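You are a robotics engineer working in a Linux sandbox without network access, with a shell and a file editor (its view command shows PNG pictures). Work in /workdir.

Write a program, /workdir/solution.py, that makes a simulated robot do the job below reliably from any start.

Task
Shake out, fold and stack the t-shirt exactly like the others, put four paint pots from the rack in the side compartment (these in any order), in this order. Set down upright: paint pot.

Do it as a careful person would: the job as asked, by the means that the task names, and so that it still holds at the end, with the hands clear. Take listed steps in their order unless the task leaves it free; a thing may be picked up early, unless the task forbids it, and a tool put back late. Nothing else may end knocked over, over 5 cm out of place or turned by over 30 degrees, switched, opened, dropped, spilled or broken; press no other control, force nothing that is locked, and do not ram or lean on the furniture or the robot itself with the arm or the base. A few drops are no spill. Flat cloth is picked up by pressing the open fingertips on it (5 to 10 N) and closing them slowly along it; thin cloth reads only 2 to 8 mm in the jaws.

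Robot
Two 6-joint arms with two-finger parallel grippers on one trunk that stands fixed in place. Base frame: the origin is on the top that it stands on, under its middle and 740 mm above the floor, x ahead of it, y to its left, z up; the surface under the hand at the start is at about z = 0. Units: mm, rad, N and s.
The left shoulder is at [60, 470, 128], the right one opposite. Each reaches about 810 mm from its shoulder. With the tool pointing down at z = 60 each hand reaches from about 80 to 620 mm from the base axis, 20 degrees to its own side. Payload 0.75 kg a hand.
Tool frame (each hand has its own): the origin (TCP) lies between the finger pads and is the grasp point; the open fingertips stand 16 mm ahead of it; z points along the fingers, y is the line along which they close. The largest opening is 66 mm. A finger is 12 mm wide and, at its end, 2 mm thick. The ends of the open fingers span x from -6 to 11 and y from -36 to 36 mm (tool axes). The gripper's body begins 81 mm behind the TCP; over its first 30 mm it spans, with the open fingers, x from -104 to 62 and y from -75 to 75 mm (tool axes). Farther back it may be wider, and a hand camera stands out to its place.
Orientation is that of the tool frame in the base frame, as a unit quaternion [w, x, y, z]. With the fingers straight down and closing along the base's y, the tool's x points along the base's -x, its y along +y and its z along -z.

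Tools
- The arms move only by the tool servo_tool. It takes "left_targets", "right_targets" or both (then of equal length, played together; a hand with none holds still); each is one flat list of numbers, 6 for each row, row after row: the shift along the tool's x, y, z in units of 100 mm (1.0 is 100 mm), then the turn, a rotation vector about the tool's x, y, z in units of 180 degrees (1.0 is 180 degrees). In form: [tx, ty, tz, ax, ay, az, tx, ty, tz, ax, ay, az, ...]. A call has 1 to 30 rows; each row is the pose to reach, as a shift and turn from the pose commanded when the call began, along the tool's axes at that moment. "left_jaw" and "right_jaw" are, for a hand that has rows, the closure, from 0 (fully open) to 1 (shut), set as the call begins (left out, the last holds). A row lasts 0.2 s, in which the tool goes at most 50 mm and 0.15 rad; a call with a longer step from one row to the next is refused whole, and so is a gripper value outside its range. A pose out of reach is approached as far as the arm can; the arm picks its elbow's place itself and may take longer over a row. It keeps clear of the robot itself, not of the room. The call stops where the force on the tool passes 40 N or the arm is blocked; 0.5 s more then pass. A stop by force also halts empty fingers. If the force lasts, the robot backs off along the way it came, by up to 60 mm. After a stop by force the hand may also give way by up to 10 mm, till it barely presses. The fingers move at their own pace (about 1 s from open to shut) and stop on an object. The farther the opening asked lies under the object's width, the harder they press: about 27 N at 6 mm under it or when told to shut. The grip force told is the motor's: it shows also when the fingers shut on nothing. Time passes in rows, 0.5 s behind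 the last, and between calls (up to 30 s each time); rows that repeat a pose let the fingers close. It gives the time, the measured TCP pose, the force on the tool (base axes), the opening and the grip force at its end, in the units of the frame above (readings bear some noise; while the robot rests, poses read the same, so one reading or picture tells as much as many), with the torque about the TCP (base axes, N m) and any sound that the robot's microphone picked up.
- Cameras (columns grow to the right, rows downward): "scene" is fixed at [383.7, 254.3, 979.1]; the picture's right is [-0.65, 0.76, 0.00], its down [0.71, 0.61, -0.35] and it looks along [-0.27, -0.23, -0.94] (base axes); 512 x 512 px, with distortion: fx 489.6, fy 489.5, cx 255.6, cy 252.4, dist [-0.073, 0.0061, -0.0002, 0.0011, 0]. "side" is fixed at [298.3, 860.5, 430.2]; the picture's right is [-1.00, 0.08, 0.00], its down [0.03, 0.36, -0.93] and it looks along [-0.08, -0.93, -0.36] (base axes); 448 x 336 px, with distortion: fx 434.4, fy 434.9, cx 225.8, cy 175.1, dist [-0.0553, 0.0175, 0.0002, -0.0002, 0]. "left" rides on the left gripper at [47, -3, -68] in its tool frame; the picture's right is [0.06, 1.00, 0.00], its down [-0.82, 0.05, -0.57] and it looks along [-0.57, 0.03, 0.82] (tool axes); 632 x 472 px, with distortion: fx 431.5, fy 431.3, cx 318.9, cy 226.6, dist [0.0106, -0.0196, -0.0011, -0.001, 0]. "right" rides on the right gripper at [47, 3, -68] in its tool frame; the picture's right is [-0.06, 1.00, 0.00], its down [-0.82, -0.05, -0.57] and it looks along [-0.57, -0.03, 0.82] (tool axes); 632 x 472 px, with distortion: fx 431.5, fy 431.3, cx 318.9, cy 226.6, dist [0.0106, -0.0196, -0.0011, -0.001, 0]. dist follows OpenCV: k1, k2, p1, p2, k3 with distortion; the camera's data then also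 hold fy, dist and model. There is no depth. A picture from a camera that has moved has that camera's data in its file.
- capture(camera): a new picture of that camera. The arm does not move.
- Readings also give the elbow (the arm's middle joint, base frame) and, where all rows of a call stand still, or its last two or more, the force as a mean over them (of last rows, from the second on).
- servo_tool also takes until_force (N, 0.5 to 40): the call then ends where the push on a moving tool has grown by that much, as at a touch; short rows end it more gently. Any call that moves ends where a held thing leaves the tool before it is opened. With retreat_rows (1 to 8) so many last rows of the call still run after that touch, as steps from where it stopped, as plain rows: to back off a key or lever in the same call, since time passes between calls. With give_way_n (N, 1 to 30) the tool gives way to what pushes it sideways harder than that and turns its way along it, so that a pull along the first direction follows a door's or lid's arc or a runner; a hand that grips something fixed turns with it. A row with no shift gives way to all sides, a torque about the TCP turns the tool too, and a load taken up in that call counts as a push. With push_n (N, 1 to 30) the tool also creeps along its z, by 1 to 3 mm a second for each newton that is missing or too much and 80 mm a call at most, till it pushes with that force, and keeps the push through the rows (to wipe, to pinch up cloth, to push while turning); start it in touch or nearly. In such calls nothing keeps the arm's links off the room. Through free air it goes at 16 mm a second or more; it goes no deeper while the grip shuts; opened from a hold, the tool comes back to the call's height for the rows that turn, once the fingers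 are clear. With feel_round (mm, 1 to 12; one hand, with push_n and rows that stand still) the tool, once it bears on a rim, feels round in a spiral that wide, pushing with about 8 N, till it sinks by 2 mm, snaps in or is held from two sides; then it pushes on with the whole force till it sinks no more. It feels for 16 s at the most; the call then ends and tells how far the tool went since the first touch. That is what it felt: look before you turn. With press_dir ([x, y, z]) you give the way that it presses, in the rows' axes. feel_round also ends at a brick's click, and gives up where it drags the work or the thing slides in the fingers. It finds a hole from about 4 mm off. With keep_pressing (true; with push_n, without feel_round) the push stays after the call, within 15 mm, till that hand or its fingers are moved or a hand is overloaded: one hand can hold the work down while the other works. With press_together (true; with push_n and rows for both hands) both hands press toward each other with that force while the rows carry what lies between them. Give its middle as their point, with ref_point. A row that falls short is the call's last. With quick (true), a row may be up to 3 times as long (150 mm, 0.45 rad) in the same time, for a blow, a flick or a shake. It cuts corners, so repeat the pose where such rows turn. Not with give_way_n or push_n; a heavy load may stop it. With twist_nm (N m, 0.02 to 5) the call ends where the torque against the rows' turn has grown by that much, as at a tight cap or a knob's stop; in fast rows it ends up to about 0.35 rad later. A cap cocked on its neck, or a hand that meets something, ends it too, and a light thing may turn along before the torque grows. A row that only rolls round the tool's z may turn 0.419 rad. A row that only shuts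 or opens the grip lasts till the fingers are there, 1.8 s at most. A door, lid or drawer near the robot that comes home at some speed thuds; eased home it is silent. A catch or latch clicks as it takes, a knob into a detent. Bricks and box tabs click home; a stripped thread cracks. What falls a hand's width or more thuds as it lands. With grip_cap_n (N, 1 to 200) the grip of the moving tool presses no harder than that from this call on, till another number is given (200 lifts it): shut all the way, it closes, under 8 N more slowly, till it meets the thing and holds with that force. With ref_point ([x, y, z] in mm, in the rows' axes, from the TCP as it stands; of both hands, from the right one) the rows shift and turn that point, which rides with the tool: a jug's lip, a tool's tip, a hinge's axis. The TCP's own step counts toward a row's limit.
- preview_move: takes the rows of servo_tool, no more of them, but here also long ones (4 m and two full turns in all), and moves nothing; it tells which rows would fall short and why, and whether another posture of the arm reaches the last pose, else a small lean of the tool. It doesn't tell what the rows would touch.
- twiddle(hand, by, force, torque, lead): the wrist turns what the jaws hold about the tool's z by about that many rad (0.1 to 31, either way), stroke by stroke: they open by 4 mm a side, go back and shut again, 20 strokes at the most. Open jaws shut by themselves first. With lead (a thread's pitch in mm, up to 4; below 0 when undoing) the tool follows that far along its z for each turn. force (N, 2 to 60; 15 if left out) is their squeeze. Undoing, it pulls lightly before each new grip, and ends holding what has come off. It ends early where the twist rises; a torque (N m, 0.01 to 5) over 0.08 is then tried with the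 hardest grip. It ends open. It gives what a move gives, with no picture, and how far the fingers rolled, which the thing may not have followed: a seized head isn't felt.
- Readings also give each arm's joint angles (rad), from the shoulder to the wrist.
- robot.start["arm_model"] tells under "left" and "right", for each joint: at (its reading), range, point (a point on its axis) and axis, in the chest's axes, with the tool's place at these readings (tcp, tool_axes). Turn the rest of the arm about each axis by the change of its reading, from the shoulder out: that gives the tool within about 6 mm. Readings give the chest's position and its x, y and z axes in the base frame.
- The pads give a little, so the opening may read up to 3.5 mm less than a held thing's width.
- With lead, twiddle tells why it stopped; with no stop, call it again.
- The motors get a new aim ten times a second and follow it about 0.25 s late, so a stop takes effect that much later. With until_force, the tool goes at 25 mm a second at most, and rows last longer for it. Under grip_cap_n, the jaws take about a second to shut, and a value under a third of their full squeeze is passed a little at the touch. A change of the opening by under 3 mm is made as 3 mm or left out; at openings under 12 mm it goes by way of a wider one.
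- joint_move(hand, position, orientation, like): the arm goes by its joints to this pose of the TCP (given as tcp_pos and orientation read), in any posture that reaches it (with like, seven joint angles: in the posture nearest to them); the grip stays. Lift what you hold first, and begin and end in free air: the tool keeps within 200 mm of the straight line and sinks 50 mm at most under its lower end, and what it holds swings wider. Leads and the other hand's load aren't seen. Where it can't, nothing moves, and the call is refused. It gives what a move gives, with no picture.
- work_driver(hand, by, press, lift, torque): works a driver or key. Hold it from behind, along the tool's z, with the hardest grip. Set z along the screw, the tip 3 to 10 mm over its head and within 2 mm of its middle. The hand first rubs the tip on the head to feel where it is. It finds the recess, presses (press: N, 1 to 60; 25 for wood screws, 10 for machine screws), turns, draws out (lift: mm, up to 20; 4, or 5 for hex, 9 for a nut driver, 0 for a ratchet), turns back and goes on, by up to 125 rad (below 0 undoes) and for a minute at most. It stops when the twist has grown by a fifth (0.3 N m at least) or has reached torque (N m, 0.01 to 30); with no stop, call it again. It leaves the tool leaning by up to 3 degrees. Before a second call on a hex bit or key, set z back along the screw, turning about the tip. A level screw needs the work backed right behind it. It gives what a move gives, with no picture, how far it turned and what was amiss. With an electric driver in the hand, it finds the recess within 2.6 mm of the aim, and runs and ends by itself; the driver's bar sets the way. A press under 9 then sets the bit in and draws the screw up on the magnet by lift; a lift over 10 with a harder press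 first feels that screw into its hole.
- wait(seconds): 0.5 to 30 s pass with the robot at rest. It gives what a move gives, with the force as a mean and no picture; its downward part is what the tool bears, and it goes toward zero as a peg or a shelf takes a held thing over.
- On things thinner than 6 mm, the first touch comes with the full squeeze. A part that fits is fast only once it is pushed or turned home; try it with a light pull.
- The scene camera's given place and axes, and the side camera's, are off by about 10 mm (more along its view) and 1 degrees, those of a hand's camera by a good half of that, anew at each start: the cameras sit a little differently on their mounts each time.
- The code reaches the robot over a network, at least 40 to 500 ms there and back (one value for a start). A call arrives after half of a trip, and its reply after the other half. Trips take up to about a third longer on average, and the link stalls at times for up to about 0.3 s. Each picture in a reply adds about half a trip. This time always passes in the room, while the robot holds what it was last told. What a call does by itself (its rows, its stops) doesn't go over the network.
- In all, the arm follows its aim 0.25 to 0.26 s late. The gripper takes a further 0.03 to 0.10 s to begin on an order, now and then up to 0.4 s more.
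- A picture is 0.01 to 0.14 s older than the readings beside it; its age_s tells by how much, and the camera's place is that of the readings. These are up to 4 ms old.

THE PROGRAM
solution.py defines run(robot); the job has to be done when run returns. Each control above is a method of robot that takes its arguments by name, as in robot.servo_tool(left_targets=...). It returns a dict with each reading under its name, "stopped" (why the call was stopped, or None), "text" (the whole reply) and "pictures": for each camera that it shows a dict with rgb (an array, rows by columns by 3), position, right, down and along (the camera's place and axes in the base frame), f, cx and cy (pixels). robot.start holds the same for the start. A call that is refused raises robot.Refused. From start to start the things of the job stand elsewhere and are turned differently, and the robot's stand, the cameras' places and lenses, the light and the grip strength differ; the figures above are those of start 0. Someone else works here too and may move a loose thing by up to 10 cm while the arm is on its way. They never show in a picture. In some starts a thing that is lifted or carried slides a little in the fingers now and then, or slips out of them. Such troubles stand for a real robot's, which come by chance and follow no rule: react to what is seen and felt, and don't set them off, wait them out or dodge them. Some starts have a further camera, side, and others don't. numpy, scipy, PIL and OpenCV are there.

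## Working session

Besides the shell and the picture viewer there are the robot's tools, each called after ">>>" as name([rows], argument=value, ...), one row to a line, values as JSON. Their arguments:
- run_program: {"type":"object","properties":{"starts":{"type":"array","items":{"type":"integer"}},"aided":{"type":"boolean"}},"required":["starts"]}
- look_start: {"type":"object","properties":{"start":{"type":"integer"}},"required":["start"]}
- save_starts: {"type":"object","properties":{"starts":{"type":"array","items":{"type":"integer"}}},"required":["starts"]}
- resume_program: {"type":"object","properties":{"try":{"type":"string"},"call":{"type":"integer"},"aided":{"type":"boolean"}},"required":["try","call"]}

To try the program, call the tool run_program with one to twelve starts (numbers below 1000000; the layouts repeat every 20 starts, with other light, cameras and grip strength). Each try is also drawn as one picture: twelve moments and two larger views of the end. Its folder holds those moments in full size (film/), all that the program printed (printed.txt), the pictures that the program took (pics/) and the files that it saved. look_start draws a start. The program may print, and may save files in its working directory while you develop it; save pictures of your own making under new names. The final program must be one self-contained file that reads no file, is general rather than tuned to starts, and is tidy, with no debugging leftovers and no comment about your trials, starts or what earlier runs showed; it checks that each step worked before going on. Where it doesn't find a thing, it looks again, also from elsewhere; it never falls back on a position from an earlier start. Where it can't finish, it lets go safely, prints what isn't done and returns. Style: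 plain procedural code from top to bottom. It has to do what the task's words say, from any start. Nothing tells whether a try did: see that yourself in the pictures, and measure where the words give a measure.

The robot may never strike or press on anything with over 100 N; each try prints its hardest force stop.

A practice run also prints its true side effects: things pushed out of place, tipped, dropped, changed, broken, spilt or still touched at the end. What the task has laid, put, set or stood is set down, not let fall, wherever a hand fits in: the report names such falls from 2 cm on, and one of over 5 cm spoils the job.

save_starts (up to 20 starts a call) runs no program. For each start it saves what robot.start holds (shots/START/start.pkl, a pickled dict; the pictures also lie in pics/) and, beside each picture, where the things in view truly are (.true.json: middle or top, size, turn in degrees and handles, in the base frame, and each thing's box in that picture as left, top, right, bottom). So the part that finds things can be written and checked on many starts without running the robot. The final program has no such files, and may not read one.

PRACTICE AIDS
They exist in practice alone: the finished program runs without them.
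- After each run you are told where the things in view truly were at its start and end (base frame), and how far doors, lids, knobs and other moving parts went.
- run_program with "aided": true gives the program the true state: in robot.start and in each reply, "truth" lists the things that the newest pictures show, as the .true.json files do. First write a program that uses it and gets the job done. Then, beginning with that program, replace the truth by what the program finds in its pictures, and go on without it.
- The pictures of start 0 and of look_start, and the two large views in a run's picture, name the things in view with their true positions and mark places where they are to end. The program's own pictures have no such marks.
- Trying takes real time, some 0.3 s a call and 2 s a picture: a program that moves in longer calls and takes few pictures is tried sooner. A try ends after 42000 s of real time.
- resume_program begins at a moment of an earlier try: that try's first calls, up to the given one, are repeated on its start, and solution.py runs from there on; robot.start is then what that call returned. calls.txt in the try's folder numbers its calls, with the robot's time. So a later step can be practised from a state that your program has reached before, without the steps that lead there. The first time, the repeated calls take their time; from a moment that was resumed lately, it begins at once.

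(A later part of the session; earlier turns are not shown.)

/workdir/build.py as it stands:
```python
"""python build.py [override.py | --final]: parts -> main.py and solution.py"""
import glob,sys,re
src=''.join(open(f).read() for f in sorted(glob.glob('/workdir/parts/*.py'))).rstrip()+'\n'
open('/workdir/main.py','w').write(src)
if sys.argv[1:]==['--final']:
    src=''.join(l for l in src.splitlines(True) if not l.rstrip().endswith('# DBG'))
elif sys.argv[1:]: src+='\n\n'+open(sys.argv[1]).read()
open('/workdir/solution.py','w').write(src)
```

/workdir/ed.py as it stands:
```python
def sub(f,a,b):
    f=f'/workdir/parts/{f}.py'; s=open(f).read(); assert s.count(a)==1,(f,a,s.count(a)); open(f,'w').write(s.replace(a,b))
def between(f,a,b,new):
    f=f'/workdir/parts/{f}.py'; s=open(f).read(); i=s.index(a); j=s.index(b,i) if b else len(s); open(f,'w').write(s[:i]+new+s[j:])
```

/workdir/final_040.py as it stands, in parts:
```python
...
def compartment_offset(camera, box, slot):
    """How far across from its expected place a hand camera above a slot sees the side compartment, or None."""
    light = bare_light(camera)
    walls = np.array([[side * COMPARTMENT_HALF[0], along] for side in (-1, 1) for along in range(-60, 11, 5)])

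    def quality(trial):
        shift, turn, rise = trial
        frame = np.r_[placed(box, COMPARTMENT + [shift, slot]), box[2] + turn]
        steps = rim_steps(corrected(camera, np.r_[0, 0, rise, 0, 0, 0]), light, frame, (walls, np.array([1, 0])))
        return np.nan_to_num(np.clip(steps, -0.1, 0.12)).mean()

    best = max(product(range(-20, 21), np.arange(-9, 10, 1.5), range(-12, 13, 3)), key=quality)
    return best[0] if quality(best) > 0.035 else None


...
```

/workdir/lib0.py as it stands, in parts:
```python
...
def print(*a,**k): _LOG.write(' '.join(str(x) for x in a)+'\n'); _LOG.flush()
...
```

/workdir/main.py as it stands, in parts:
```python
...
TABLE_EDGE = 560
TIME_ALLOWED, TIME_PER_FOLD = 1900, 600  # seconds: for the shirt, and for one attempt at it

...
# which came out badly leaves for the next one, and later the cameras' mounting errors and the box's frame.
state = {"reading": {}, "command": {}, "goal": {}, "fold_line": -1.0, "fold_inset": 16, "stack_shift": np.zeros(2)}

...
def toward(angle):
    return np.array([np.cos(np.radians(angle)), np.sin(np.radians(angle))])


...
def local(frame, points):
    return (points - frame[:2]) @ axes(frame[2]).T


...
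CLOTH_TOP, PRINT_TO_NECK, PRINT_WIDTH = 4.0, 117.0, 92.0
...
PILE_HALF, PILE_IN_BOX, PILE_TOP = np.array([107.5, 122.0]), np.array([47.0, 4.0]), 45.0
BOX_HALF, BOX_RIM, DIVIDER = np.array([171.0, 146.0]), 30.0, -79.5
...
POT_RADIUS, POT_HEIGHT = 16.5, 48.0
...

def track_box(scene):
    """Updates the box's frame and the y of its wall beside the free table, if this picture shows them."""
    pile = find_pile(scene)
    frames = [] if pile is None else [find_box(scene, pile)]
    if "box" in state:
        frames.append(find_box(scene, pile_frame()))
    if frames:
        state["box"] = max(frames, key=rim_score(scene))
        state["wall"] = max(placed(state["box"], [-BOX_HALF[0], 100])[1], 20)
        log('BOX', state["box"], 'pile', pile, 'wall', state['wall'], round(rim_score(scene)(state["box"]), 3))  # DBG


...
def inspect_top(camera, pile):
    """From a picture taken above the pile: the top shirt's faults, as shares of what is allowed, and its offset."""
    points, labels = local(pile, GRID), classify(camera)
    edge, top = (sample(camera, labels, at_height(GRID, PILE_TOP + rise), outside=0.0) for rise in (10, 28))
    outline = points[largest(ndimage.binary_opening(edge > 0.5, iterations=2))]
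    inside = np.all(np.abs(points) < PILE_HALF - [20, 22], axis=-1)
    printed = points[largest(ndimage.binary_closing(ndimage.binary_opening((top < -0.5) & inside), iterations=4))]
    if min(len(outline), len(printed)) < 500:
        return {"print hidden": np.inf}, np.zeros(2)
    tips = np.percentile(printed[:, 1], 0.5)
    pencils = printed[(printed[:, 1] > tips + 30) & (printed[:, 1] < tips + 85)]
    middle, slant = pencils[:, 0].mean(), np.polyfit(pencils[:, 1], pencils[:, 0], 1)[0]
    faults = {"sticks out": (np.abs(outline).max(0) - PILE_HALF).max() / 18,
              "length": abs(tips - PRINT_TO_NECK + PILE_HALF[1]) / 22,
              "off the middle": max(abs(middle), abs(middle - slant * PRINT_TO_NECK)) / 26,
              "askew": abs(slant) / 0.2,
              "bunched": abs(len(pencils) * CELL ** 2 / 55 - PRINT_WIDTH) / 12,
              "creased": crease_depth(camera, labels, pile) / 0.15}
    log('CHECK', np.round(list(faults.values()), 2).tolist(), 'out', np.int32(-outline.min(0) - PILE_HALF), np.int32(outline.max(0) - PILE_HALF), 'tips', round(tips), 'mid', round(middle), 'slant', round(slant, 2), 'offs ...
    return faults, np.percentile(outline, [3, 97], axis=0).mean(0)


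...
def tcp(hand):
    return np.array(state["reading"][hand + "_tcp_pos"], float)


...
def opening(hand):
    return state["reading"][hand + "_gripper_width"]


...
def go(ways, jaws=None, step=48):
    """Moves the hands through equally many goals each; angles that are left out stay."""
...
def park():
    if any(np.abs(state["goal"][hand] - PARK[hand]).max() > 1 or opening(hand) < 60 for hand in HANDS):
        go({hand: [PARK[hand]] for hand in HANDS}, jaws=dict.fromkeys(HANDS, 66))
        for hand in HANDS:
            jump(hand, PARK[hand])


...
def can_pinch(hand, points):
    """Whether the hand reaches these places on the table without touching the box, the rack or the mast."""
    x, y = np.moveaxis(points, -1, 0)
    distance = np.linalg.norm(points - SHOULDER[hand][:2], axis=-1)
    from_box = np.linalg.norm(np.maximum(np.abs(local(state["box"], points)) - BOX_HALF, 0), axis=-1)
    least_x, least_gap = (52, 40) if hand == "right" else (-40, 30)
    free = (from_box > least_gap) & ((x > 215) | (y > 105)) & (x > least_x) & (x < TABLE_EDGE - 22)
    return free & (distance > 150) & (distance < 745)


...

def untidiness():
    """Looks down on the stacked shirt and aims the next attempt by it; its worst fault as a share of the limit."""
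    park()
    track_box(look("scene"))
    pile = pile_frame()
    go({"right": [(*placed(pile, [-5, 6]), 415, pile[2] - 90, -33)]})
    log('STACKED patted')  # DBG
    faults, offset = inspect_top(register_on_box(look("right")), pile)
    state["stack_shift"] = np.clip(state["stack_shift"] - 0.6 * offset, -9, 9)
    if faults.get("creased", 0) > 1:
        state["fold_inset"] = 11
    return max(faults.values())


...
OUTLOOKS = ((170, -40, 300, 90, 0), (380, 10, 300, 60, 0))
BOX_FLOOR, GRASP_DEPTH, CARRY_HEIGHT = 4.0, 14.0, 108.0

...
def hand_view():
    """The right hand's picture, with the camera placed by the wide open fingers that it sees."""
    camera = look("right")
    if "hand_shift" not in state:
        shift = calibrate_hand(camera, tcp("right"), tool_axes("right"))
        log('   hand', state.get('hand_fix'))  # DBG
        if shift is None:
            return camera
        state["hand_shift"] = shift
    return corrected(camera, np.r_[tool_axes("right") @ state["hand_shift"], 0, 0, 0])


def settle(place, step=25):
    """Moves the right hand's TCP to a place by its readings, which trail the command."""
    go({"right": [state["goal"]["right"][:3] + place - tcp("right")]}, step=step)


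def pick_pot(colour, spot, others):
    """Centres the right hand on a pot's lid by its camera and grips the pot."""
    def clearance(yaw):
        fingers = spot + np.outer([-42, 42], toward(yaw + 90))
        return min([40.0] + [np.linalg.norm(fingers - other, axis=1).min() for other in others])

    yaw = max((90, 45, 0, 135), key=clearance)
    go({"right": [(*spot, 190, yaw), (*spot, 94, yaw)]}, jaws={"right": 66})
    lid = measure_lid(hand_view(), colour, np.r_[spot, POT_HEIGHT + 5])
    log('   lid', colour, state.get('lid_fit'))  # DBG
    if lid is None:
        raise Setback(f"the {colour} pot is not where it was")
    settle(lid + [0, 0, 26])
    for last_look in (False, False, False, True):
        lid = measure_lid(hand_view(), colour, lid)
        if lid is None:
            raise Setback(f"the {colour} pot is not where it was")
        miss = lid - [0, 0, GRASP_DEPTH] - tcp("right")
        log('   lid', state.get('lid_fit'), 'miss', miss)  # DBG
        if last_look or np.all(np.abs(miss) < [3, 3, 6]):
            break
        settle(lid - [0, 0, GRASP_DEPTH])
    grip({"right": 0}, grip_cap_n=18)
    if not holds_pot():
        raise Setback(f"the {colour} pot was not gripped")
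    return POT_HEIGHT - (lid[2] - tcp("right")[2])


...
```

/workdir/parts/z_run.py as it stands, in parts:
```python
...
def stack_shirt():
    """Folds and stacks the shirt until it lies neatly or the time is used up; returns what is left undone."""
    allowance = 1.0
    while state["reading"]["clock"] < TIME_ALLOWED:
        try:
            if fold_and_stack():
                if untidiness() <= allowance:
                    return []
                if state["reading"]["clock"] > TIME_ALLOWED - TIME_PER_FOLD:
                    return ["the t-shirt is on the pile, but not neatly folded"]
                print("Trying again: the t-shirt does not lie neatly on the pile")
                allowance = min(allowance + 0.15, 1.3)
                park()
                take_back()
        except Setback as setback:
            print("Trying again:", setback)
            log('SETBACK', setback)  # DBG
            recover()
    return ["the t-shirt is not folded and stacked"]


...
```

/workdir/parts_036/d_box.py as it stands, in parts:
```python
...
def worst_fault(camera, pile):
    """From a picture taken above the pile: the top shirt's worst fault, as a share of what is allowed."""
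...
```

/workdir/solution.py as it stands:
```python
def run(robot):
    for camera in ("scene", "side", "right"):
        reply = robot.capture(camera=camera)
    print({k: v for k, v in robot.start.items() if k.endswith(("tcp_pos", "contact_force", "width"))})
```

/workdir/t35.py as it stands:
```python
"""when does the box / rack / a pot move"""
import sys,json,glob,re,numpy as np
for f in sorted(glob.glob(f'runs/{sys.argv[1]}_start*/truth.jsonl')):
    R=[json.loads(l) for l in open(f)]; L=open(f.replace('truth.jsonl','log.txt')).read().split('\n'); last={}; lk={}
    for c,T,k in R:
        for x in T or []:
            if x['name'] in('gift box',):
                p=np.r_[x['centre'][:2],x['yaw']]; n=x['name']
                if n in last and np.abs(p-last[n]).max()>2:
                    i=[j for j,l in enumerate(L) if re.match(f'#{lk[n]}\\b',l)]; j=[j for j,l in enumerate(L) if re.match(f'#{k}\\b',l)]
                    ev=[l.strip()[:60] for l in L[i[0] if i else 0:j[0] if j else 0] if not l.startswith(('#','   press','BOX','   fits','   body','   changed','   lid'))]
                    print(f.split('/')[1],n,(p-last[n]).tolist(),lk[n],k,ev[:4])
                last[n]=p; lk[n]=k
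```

View /workdir/v/a.png

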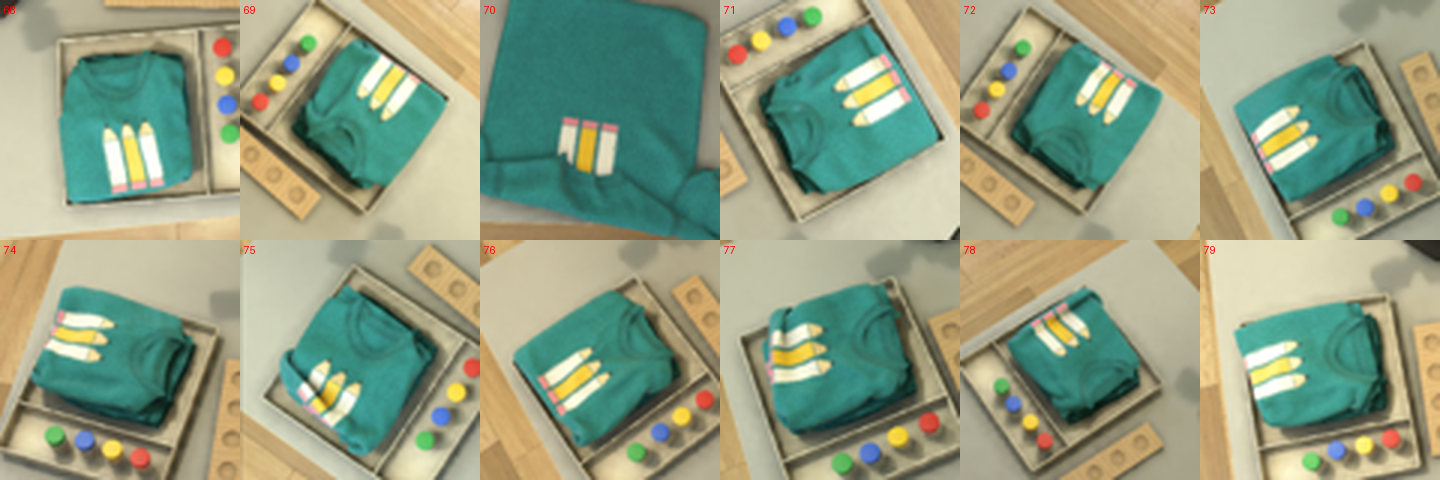

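```bash
cd /workdir && cat > /tmp/e4.py <<'EOF'
from ed import *
sub('a_head','TIME_ALLOWED, TIME_PER_FOLD = 1900, 600','TIME_ALLOWED, TIME_PER_FOLD = 2400, 700')
sub('a_head','"fold_inset": 16','"fold_inset": 13')
sub('d_box','- PILE_HALF).max() / 18','- PILE_HALF).max() / 15')
sub('d_box','slant * PRINT_TO_NECK)) / 26','slant * PRINT_TO_NECK)) / 22')
sub('d_box','''def track_box(scene):''','''def gap_to_box(points):
    return np.linalg.norm(np.maximum(np.abs(local(state["box"], points)) - BOX_HALF, 0), axis=-1)


def track_box(scene):''')
sub('f_cloth','''    from_box = np.linalg.norm(np.maximum(np.abs(local(state["box"], points)) - BOX_HALF, 0), axis=-1)
''','')
sub('f_cloth','(from_box > least_gap)','(gap_to_box(points) > least_gap)')
sub('h_fold','def untidiness():','def worst_fault():')
sub('h_fold','its worst fault as a share of the limit."""','its worst fault, and how bad it is."""')
sub('h_fold','''        state["fold_inset"] = 11
    return max(faults.values())''','''        state["fold_inset"] = 9
    return max(faults.items(), key=lambda fault: fault[1])''')
between('z_run','    allowance = 1.0\n','    while state','')
between('z_run','                if untidiness()','                park()\n','''                fault, share = worst_fault()
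                if share <= 1:
                    return []
                flaw = f"the t-shirt does not lie neatly on the pile ({fault})"
                # A slight fault is not worth the risk that the last attempt comes out worse.
                attempts_left = (TIME_ALLOWED - state["reading"]["clock"]) / TIME_PER_FOLD
                if attempts_left < (1.5 if share < 1.3 else 1):
                    return [flaw]
                print("Trying again:", flaw)
''')
sub('i_pots','''BOX_FLOOR, GRASP_DEPTH''','''APPROACHES = ((90, 66), (45, 66), (45, 52), (0, 52), (135, 52))  # yaw and opening, the most convenient first
BOX_FLOOR, GRASP_DEPTH''')
sub('i_pots','if "hand_shift" not in state:','if "hand_shift" not in state and opening("right") > 64:')
between('i_pots','def pick_pot(','    go({"right": [(*spot, 190, yaw)','''def clear_approach(spot, others):
    """The yaw and the opening with which the fingers come down round a pot clear of the box and the other pots."""
    def clearance(approach):
        yaw, width = approach
        fingers = spot + np.outer([-1, 1], (width / 2 + 9) * toward(yaw + 90))
        gaps = [np.linalg.norm(fingers - other, axis=1).min() - 2 * POT_RADIUS for other in others]
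        return min(8.0, gap_to_box(fingers).min(), *gaps)

    return max(APPROACHES, key=clearance)


def pick_pot(colour, spot, others):
    """Centres the right hand on a pot's lid by its camera and grips the pot."""
    yaw, width = clear_approach(spot, others)
    log('   approach', yaw, width, round(gap_to_box(spot)))  # DBG
''')
sub('i_pots','''    settle(lid + [0, 0, 26])
''','''    settle(lid + [0, 0, 26], {"right": width})
''')
sub('i_pots','def settle(place, step=25):','def settle(place, jaws=None):')
sub('i_pots','''- tcp("right")]}, step=step)''','''- tcp("right")]}, jaws, step=25)''')
EOF
python /tmp/e4.py && echo 'def stack_shirt(): return []' > o_p0.py && python build.py o_p0.py && python -m py_compile solution.py && grep -n "settle(" solution.py && sed -n '/^def stack_shirt/,/^def run/p' parts/z_run.py
```

```text
1282:def settle(place, jaws=None):
1307:    settle(lid + [0, 0, 26], {"right": width})
1316:        settle(lid - [0, 0, GRASP_DEPTH])
1335:    settle(place + [0, 0, 20])
def stack_shirt():
    """Folds and stacks the shirt until it lies neatly or the time is used up; returns what is left undone."""
    while state["reading"]["clock"] < TIME_ALLOWED:
        try:
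            if fold_and_stack():
                fault, share = worst_fault()
                if share <= 1:
                    return []
                flaw = f"the t-shirt does not lie neatly on the pile ({fault})"
                # A slight fault is not worth the risk that the last attempt comes out worse.
                attempts_left = (TIME_ALLOWED - state["reading"]["clock"]) / TIME_PER_FOLD
                if attempts_left < (1.5 if share < 1.3 else 1):
                    return [flaw]
                print("Trying again:", flaw)
                park()
                take_back()
        except Setback as setback:
            print("Trying again:", setback)
            log('SETBACK', setback)  # DBG
            recover()
    return ["the t-shirt is not folded and stacked"]


def run(robot):
```

>>> resume_program(try="040_start109", call=580, aided=true)

```text
start 109: the program ran to its end; ended at 1147 s after 94 calls; force stops 0; side effects: none; picture: runs/049_start109/film.png
truly, at the start (base frame, mm): teal t-shirt middle [321.0, 333.0, 30.0], its own corners (two of the hem, then the upper outer ends) [[308.0, 254.0, 2.0], [351.0, 325.0, 5.0], [407.0, 330.0, 1.0], [238.0, 270.0, 1.0]], the middle of its top edge [336.0, 433.0, 9.0], 17% lying open; paint pot middle [154.0, -110.0, 30.0], turned 91.0 degrees; side compartment top [355.0, 2.0, 4.0], turned 91.0 degrees; paint pot middle [155.0, -170.0, 30.0], turned 91.0 degrees; paint pot middle [153.0, 10.0, 30.0], turned 91.0 degrees; paint pot middle [153.0, -50.0, 30.0], turned 91.0 degrees; folded t-shirt middle [363.0, -169.0, 35.0], turned 92.0 degrees; gift box middle [358.0, -123.0, 15.0], turned 91.0 degrees; folded t-shirt middle [356.0, -173.0, 14.0], turned 91.0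 degrees; rack middle [154.0, -80.0, 5.0], turned 91.0 degrees
truly, at the end (base frame, mm): teal t-shirt middle [345.0, -163.0, 56.0], its own corners (two of the hem, then the upper outer ends) [[244.0, -191.0, 47.0], [220.0, -130.0, 47.0], [338.0, -190.0, 51.0], [350.0, -147.0, 54.0]], the middle of its top edge [228.0, -173.0, 52.0], 30% lying open; paint pot middle [368.0, 17.0, 28.0], turned 56.0 degrees; side compartment top [325.0, 14.0, 4.0], turned 96.0 degrees; paint pot middle [319.0, 14.0, 28.0], turned 57.0 degrees; paint pot middle [266.0, 3.0, 28.0], turned -34.0 degrees; paint pot middle [219.0, 2.0, 28.0], turned 53.0 degrees; folded t-shirt middle [348.0, -157.0, 35.0], turned 97.0 degrees; folded t-shirt middle [338.0, -165.0, 14.0], turned 96.0 degrees; gift box middle [339.0, -111.0, 15.0], turned 96.0 degrees
The t-shirt is stacked and the four pots are in the side compartment.
```

```bash
cd /workdir; grep -E "approach|lid|walls|SETBACK|hand" runs/049_start109/log.txt | cut -c1-140; python t35.py 049
```

```text
   approach 45 52 35
   hand (array([-10. ,   1.8,   0.6]), array([-2.,  0.,  2., -0.,  2., -0., -2.,  1.]))
   lid green (array([ 8. ,  2.4, -2. ]), 0.9)
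   lid (array([-1.9, -0.3, -0.2]), 1.3) miss [  2.    0.2 -39.8]
   lid (array([-3.4, -0.8,  0.4]), 1.2) miss [-3.7  0.3 -0.3]
   lid (array([ 0. ,  0.1, -0.2]), 1.2) miss [-3.8  0.7  1.4]
   lid (array([-0. ,  0.1, -0.1]), 1.7) miss [-1.4  0.6  1.7]
   walls -16 5
   approach 45 52 38
   lid blue (array([ 9.3,  2. , -1.7]), 1.2)
   lid (array([-2.3, -0.3,  0.2]), 1.3) miss [  1.5  -1.5 -40.6]
   lid (array([-3.2, -0.8, -0.1]), 1.5) miss [-4.2  0.1 -1.2]
   lid (array([-0.4,  0. ,  0.5]), 2.0) miss [-4.5  0.9  2. ]
   lid (array([0.1, 0.2, 0.2]), 1.7) miss [0.1 0.8 2.4]
   walls -16 5
   approach 135 52 42
   lid yellow (array([4.3, 1.1, 1.8]), 0.9)
   lid (array([-1.5,  0.2, -1. ]), 0.9) miss [  1.3   1.3 -39.8]
   lid (array([-3.3, -0.1, -0.7]), 0.7) miss [-3.4 -0.9 -0.7]
   lid (array([-0.1, -0.1, -0.1]), 1.2) miss [-3.3  0.4  0.9]
   lid (array([0.1, 0.5, 0.1]), 0.9) miss [0.  1.4 1.7]
   walls -20 5
   approach 45 66 49
   lid red (array([ 9.4,  0.9, -0.2]), 0.9)
   lid (array([-2.3, -0.5, -0.1]), 1.4) miss [  0.3  -0.5 -39.4]
   lid (array([-2.8, -0.2, -0. ]), 1.3) miss [-3.  -0.7  0.1]
   lid (array([-0.3, -0.1, -0. ]), 1.6) miss [-2.1  1.6  2.9]
   walls -14 5
```

```bash
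cd /workdir && python - <<'EOF'
from ed import *
sub('d_box','product(range(-20, 21),','product(range(-26, 27),')
EOF
python build.py --final && cat > lint.py <<'EOF'
import ast,re,builtins,symtable
src=open('/workdir/solution.py').read(); t=ast.parse(src)
top=[]
for n in t.body:
    if isinstance(n,(ast.FunctionDef,ast.ClassDef)): top.append(n.name)
    elif isinstance(n,ast.Assign):
        for x in n.targets: top+=[y.id for y in ast.walk(x) if isinstance(y,ast.Name)]
    elif isinstance(n,(ast.Import,ast.ImportFrom)): top+=[a.asname or a.name for a in n.names]
loads={y.id for y in ast.walk(t) if isinstance(y,ast.Name) and isinstance(y.ctx,ast.Load)}
print('unused top:',[x for x in top if x not in loads], 'dups',[x for x in set(top) if top.count(x)>1])
def walk(s):
    for sym in s.get_symbols():
        if sym.is_global() and sym.is_referenced() and sym.get_name() not in top and not hasattr(builtins,sym.get_name()): print('undefined',s.get_name(),sym.get_name())
    for c in s.get_children(): walk(c)
walk(symtable.symtable(src,'s','exec'))
for n in t.body:
    if isinstance(n,ast.FunctionDef):
        st={y.id for y in ast.walk(n) if isinstance(y,ast.Name) and isinstance(y.ctx,ast.Store)}|{a.arg for a in n.args.args}
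        ld={y.id for y in ast.walk(n) if isinstance(y,ast.Name) and isinstance(y.ctx,ast.Load)}
        if st-ld-{'_'}: print(n.name,'unused',st-ld-{'_'})
        if st&set(top): print(n.name,'shadows',st&set(top))
print([i+1 for i,l in enumerate(src.split('\n')) if len(l)>120 or re.search(r'dbg|DBG|truth|[^.]log\(',l)])
EOF
python lint.py; diff final_040.py solution.py; cp solution.py final_050.py; cp -r parts parts_050; md5sum solution.py
```

```text
unused top: ['run'] dups []
[]
17c17
< TIME_ALLOWED, TIME_PER_FOLD = 1900, 600  # seconds: for the shirt, and for one attempt at it
---
> TIME_ALLOWED, TIME_PER_FOLD = 2400, 700  # seconds: for the shirt, and for one attempt at it
21c21
< state = {"reading": {}, "command": {}, "goal": {}, "fold_line": -1.0, "fold_inset": 16, "stack_shift": np.zeros(2)}
---
> state = {"reading": {}, "command": {}, "goal": {}, "fold_line": -1.0, "fold_inset": 13, "stack_shift": np.zeros(2)}
438a439,442
> def gap_to_box(points):
>     return np.linalg.norm(np.maximum(np.abs(local(state["box"], points)) - BOX_HALF, 0), axis=-1)
> 
> 
494c498
<     faults = {"sticks out": (np.abs(outline).max(0) - PILE_HALF).max() / 18,
---
>     faults = {"sticks out": (np.abs(outline).max(0) - PILE_HALF).max() / 15,
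496c500
<               "off the middle": max(abs(middle), abs(middle - slant * PRINT_TO_NECK)) / 26,
---
>               "off the middle": max(abs(middle), abs(middle - slant * PRINT_TO_NECK)) / 22,
514c518
<     best = max(product(range(-20, 21), np.arange(-9, 10, 1.5), range(-12, 13, 3)), key=quality)
---
>     best = max(product(range(-26, 27), np.arange(-9, 10, 1.5), range(-12, 13, 3)), key=quality)
773d776
<     from_box = np.linalg.norm(np.maximum(np.abs(local(state["box"], points)) - BOX_HALF, 0), axis=-1)
775c778
<     free = (from_box > least_gap) & ((x > 215) | (y > 105)) & (x > least_x) & (x < TABLE_EDGE - 22)
---
>     free = (gap_to_box(points) > least_gap) & ((x > 215) | (y > 105)) & (x > least_x) & (x < TABLE_EDGE - 22)
1191,1192c1194,1195
< def untidiness():
<     """Looks down on the stacked shirt and aims the next attempt by it; its worst fault as a share of the limit."""
---
> def worst_fault():
>     """Looks down on the stacked shirt and aims the next attempt by it; its worst fault, and how bad it is."""
1200,1201c1203,1204
<         state["fold_inset"] = 11
<     return max(faults.values())
---
>         state["fold_inset"] = 9
>     return max(faults.items(), key=lambda fault: fault[1])
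1222a1226
> APPROACHES = ((90, 66), (45, 66), (45, 52), (0, 52), (135, 52))  # yaw and opening, the most convenient first
1237c1241
<     if "hand_shift" not in state:
---
>     if "hand_shift" not in state and opening("right") > 64:
1245c1249
< def settle(place, step=25):
---
> def settle(place, jaws=None):
1247c1251,1262
<     go({"right": [state["goal"]["right"][:3] + place - tcp("right")]}, step=step)
---
>     go({"right": [state["goal"]["right"][:3] + place - tcp("right")]}, jaws, step=25)
> 
> 
> def clear_approach(spot, others):
>     """The yaw and the opening with which the fingers come down round a pot clear of the box and the other pots."""
>     def clearance(approach):
>         yaw, width = approach
>         fingers = spot + np.outer([-1, 1], (width / 2 + 9) * toward(yaw + 90))
>         gaps = [np.linalg.norm(fingers - other, axis=1).min() - 2 * POT_RADIUS for other in others]
>         return min(8.0, gap_to_box(fingers).min(), *gaps)
> 
>     return max(APPROACHES, key=clearance)
1252,1256c1267
<     def clearance(yaw):
<         fingers = spot + np.outer([-42, 42], toward(yaw + 90))
<         return min([40.0] + [np.linalg.norm(fingers - other, axis=1).min() for other in others])
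< 
<     yaw = max((90, 45, 0, 135), key=clearance)
---
>     yaw, width = clear_approach(spot, others)
1261c1272
<     settle(lid + [0, 0, 26])
---
>     settle(lid + [0, 0, 26], {"right": width})
1373d1383
<     allowance = 1.0
1377c1387,1388
<                 if untidiness() <= allowance:
---
>                 fault, share = worst_fault()
>                 if share <= 1:
1379,1382c1390,1395
<                 if state["reading"]["clock"] > TIME_ALLOWED - TIME_PER_FOLD:
<                     return ["the t-shirt is on the pile, but not neatly folded"]
<                 print("Trying again: the t-shirt does not lie neatly on the pile")
<                 allowance = min(allowance + 0.15, 1.3)
---
>                 flaw = f"the t-shirt does not lie neatly on the pile ({fault})"
>                 # A slight fault is not worth the risk that the last attempt comes out worse.
>                 attempts_left = (TIME_ALLOWED - state["reading"]["clock"]) / TIME_PER_FOLD
>                 if attempts_left < (1.5 if share < 1.3 else 1):
>                     return [flaw]
>                 print("Trying again:", flaw)
b0cae94b7ceb9ce9db612e01c673f5c5  solution.py
```

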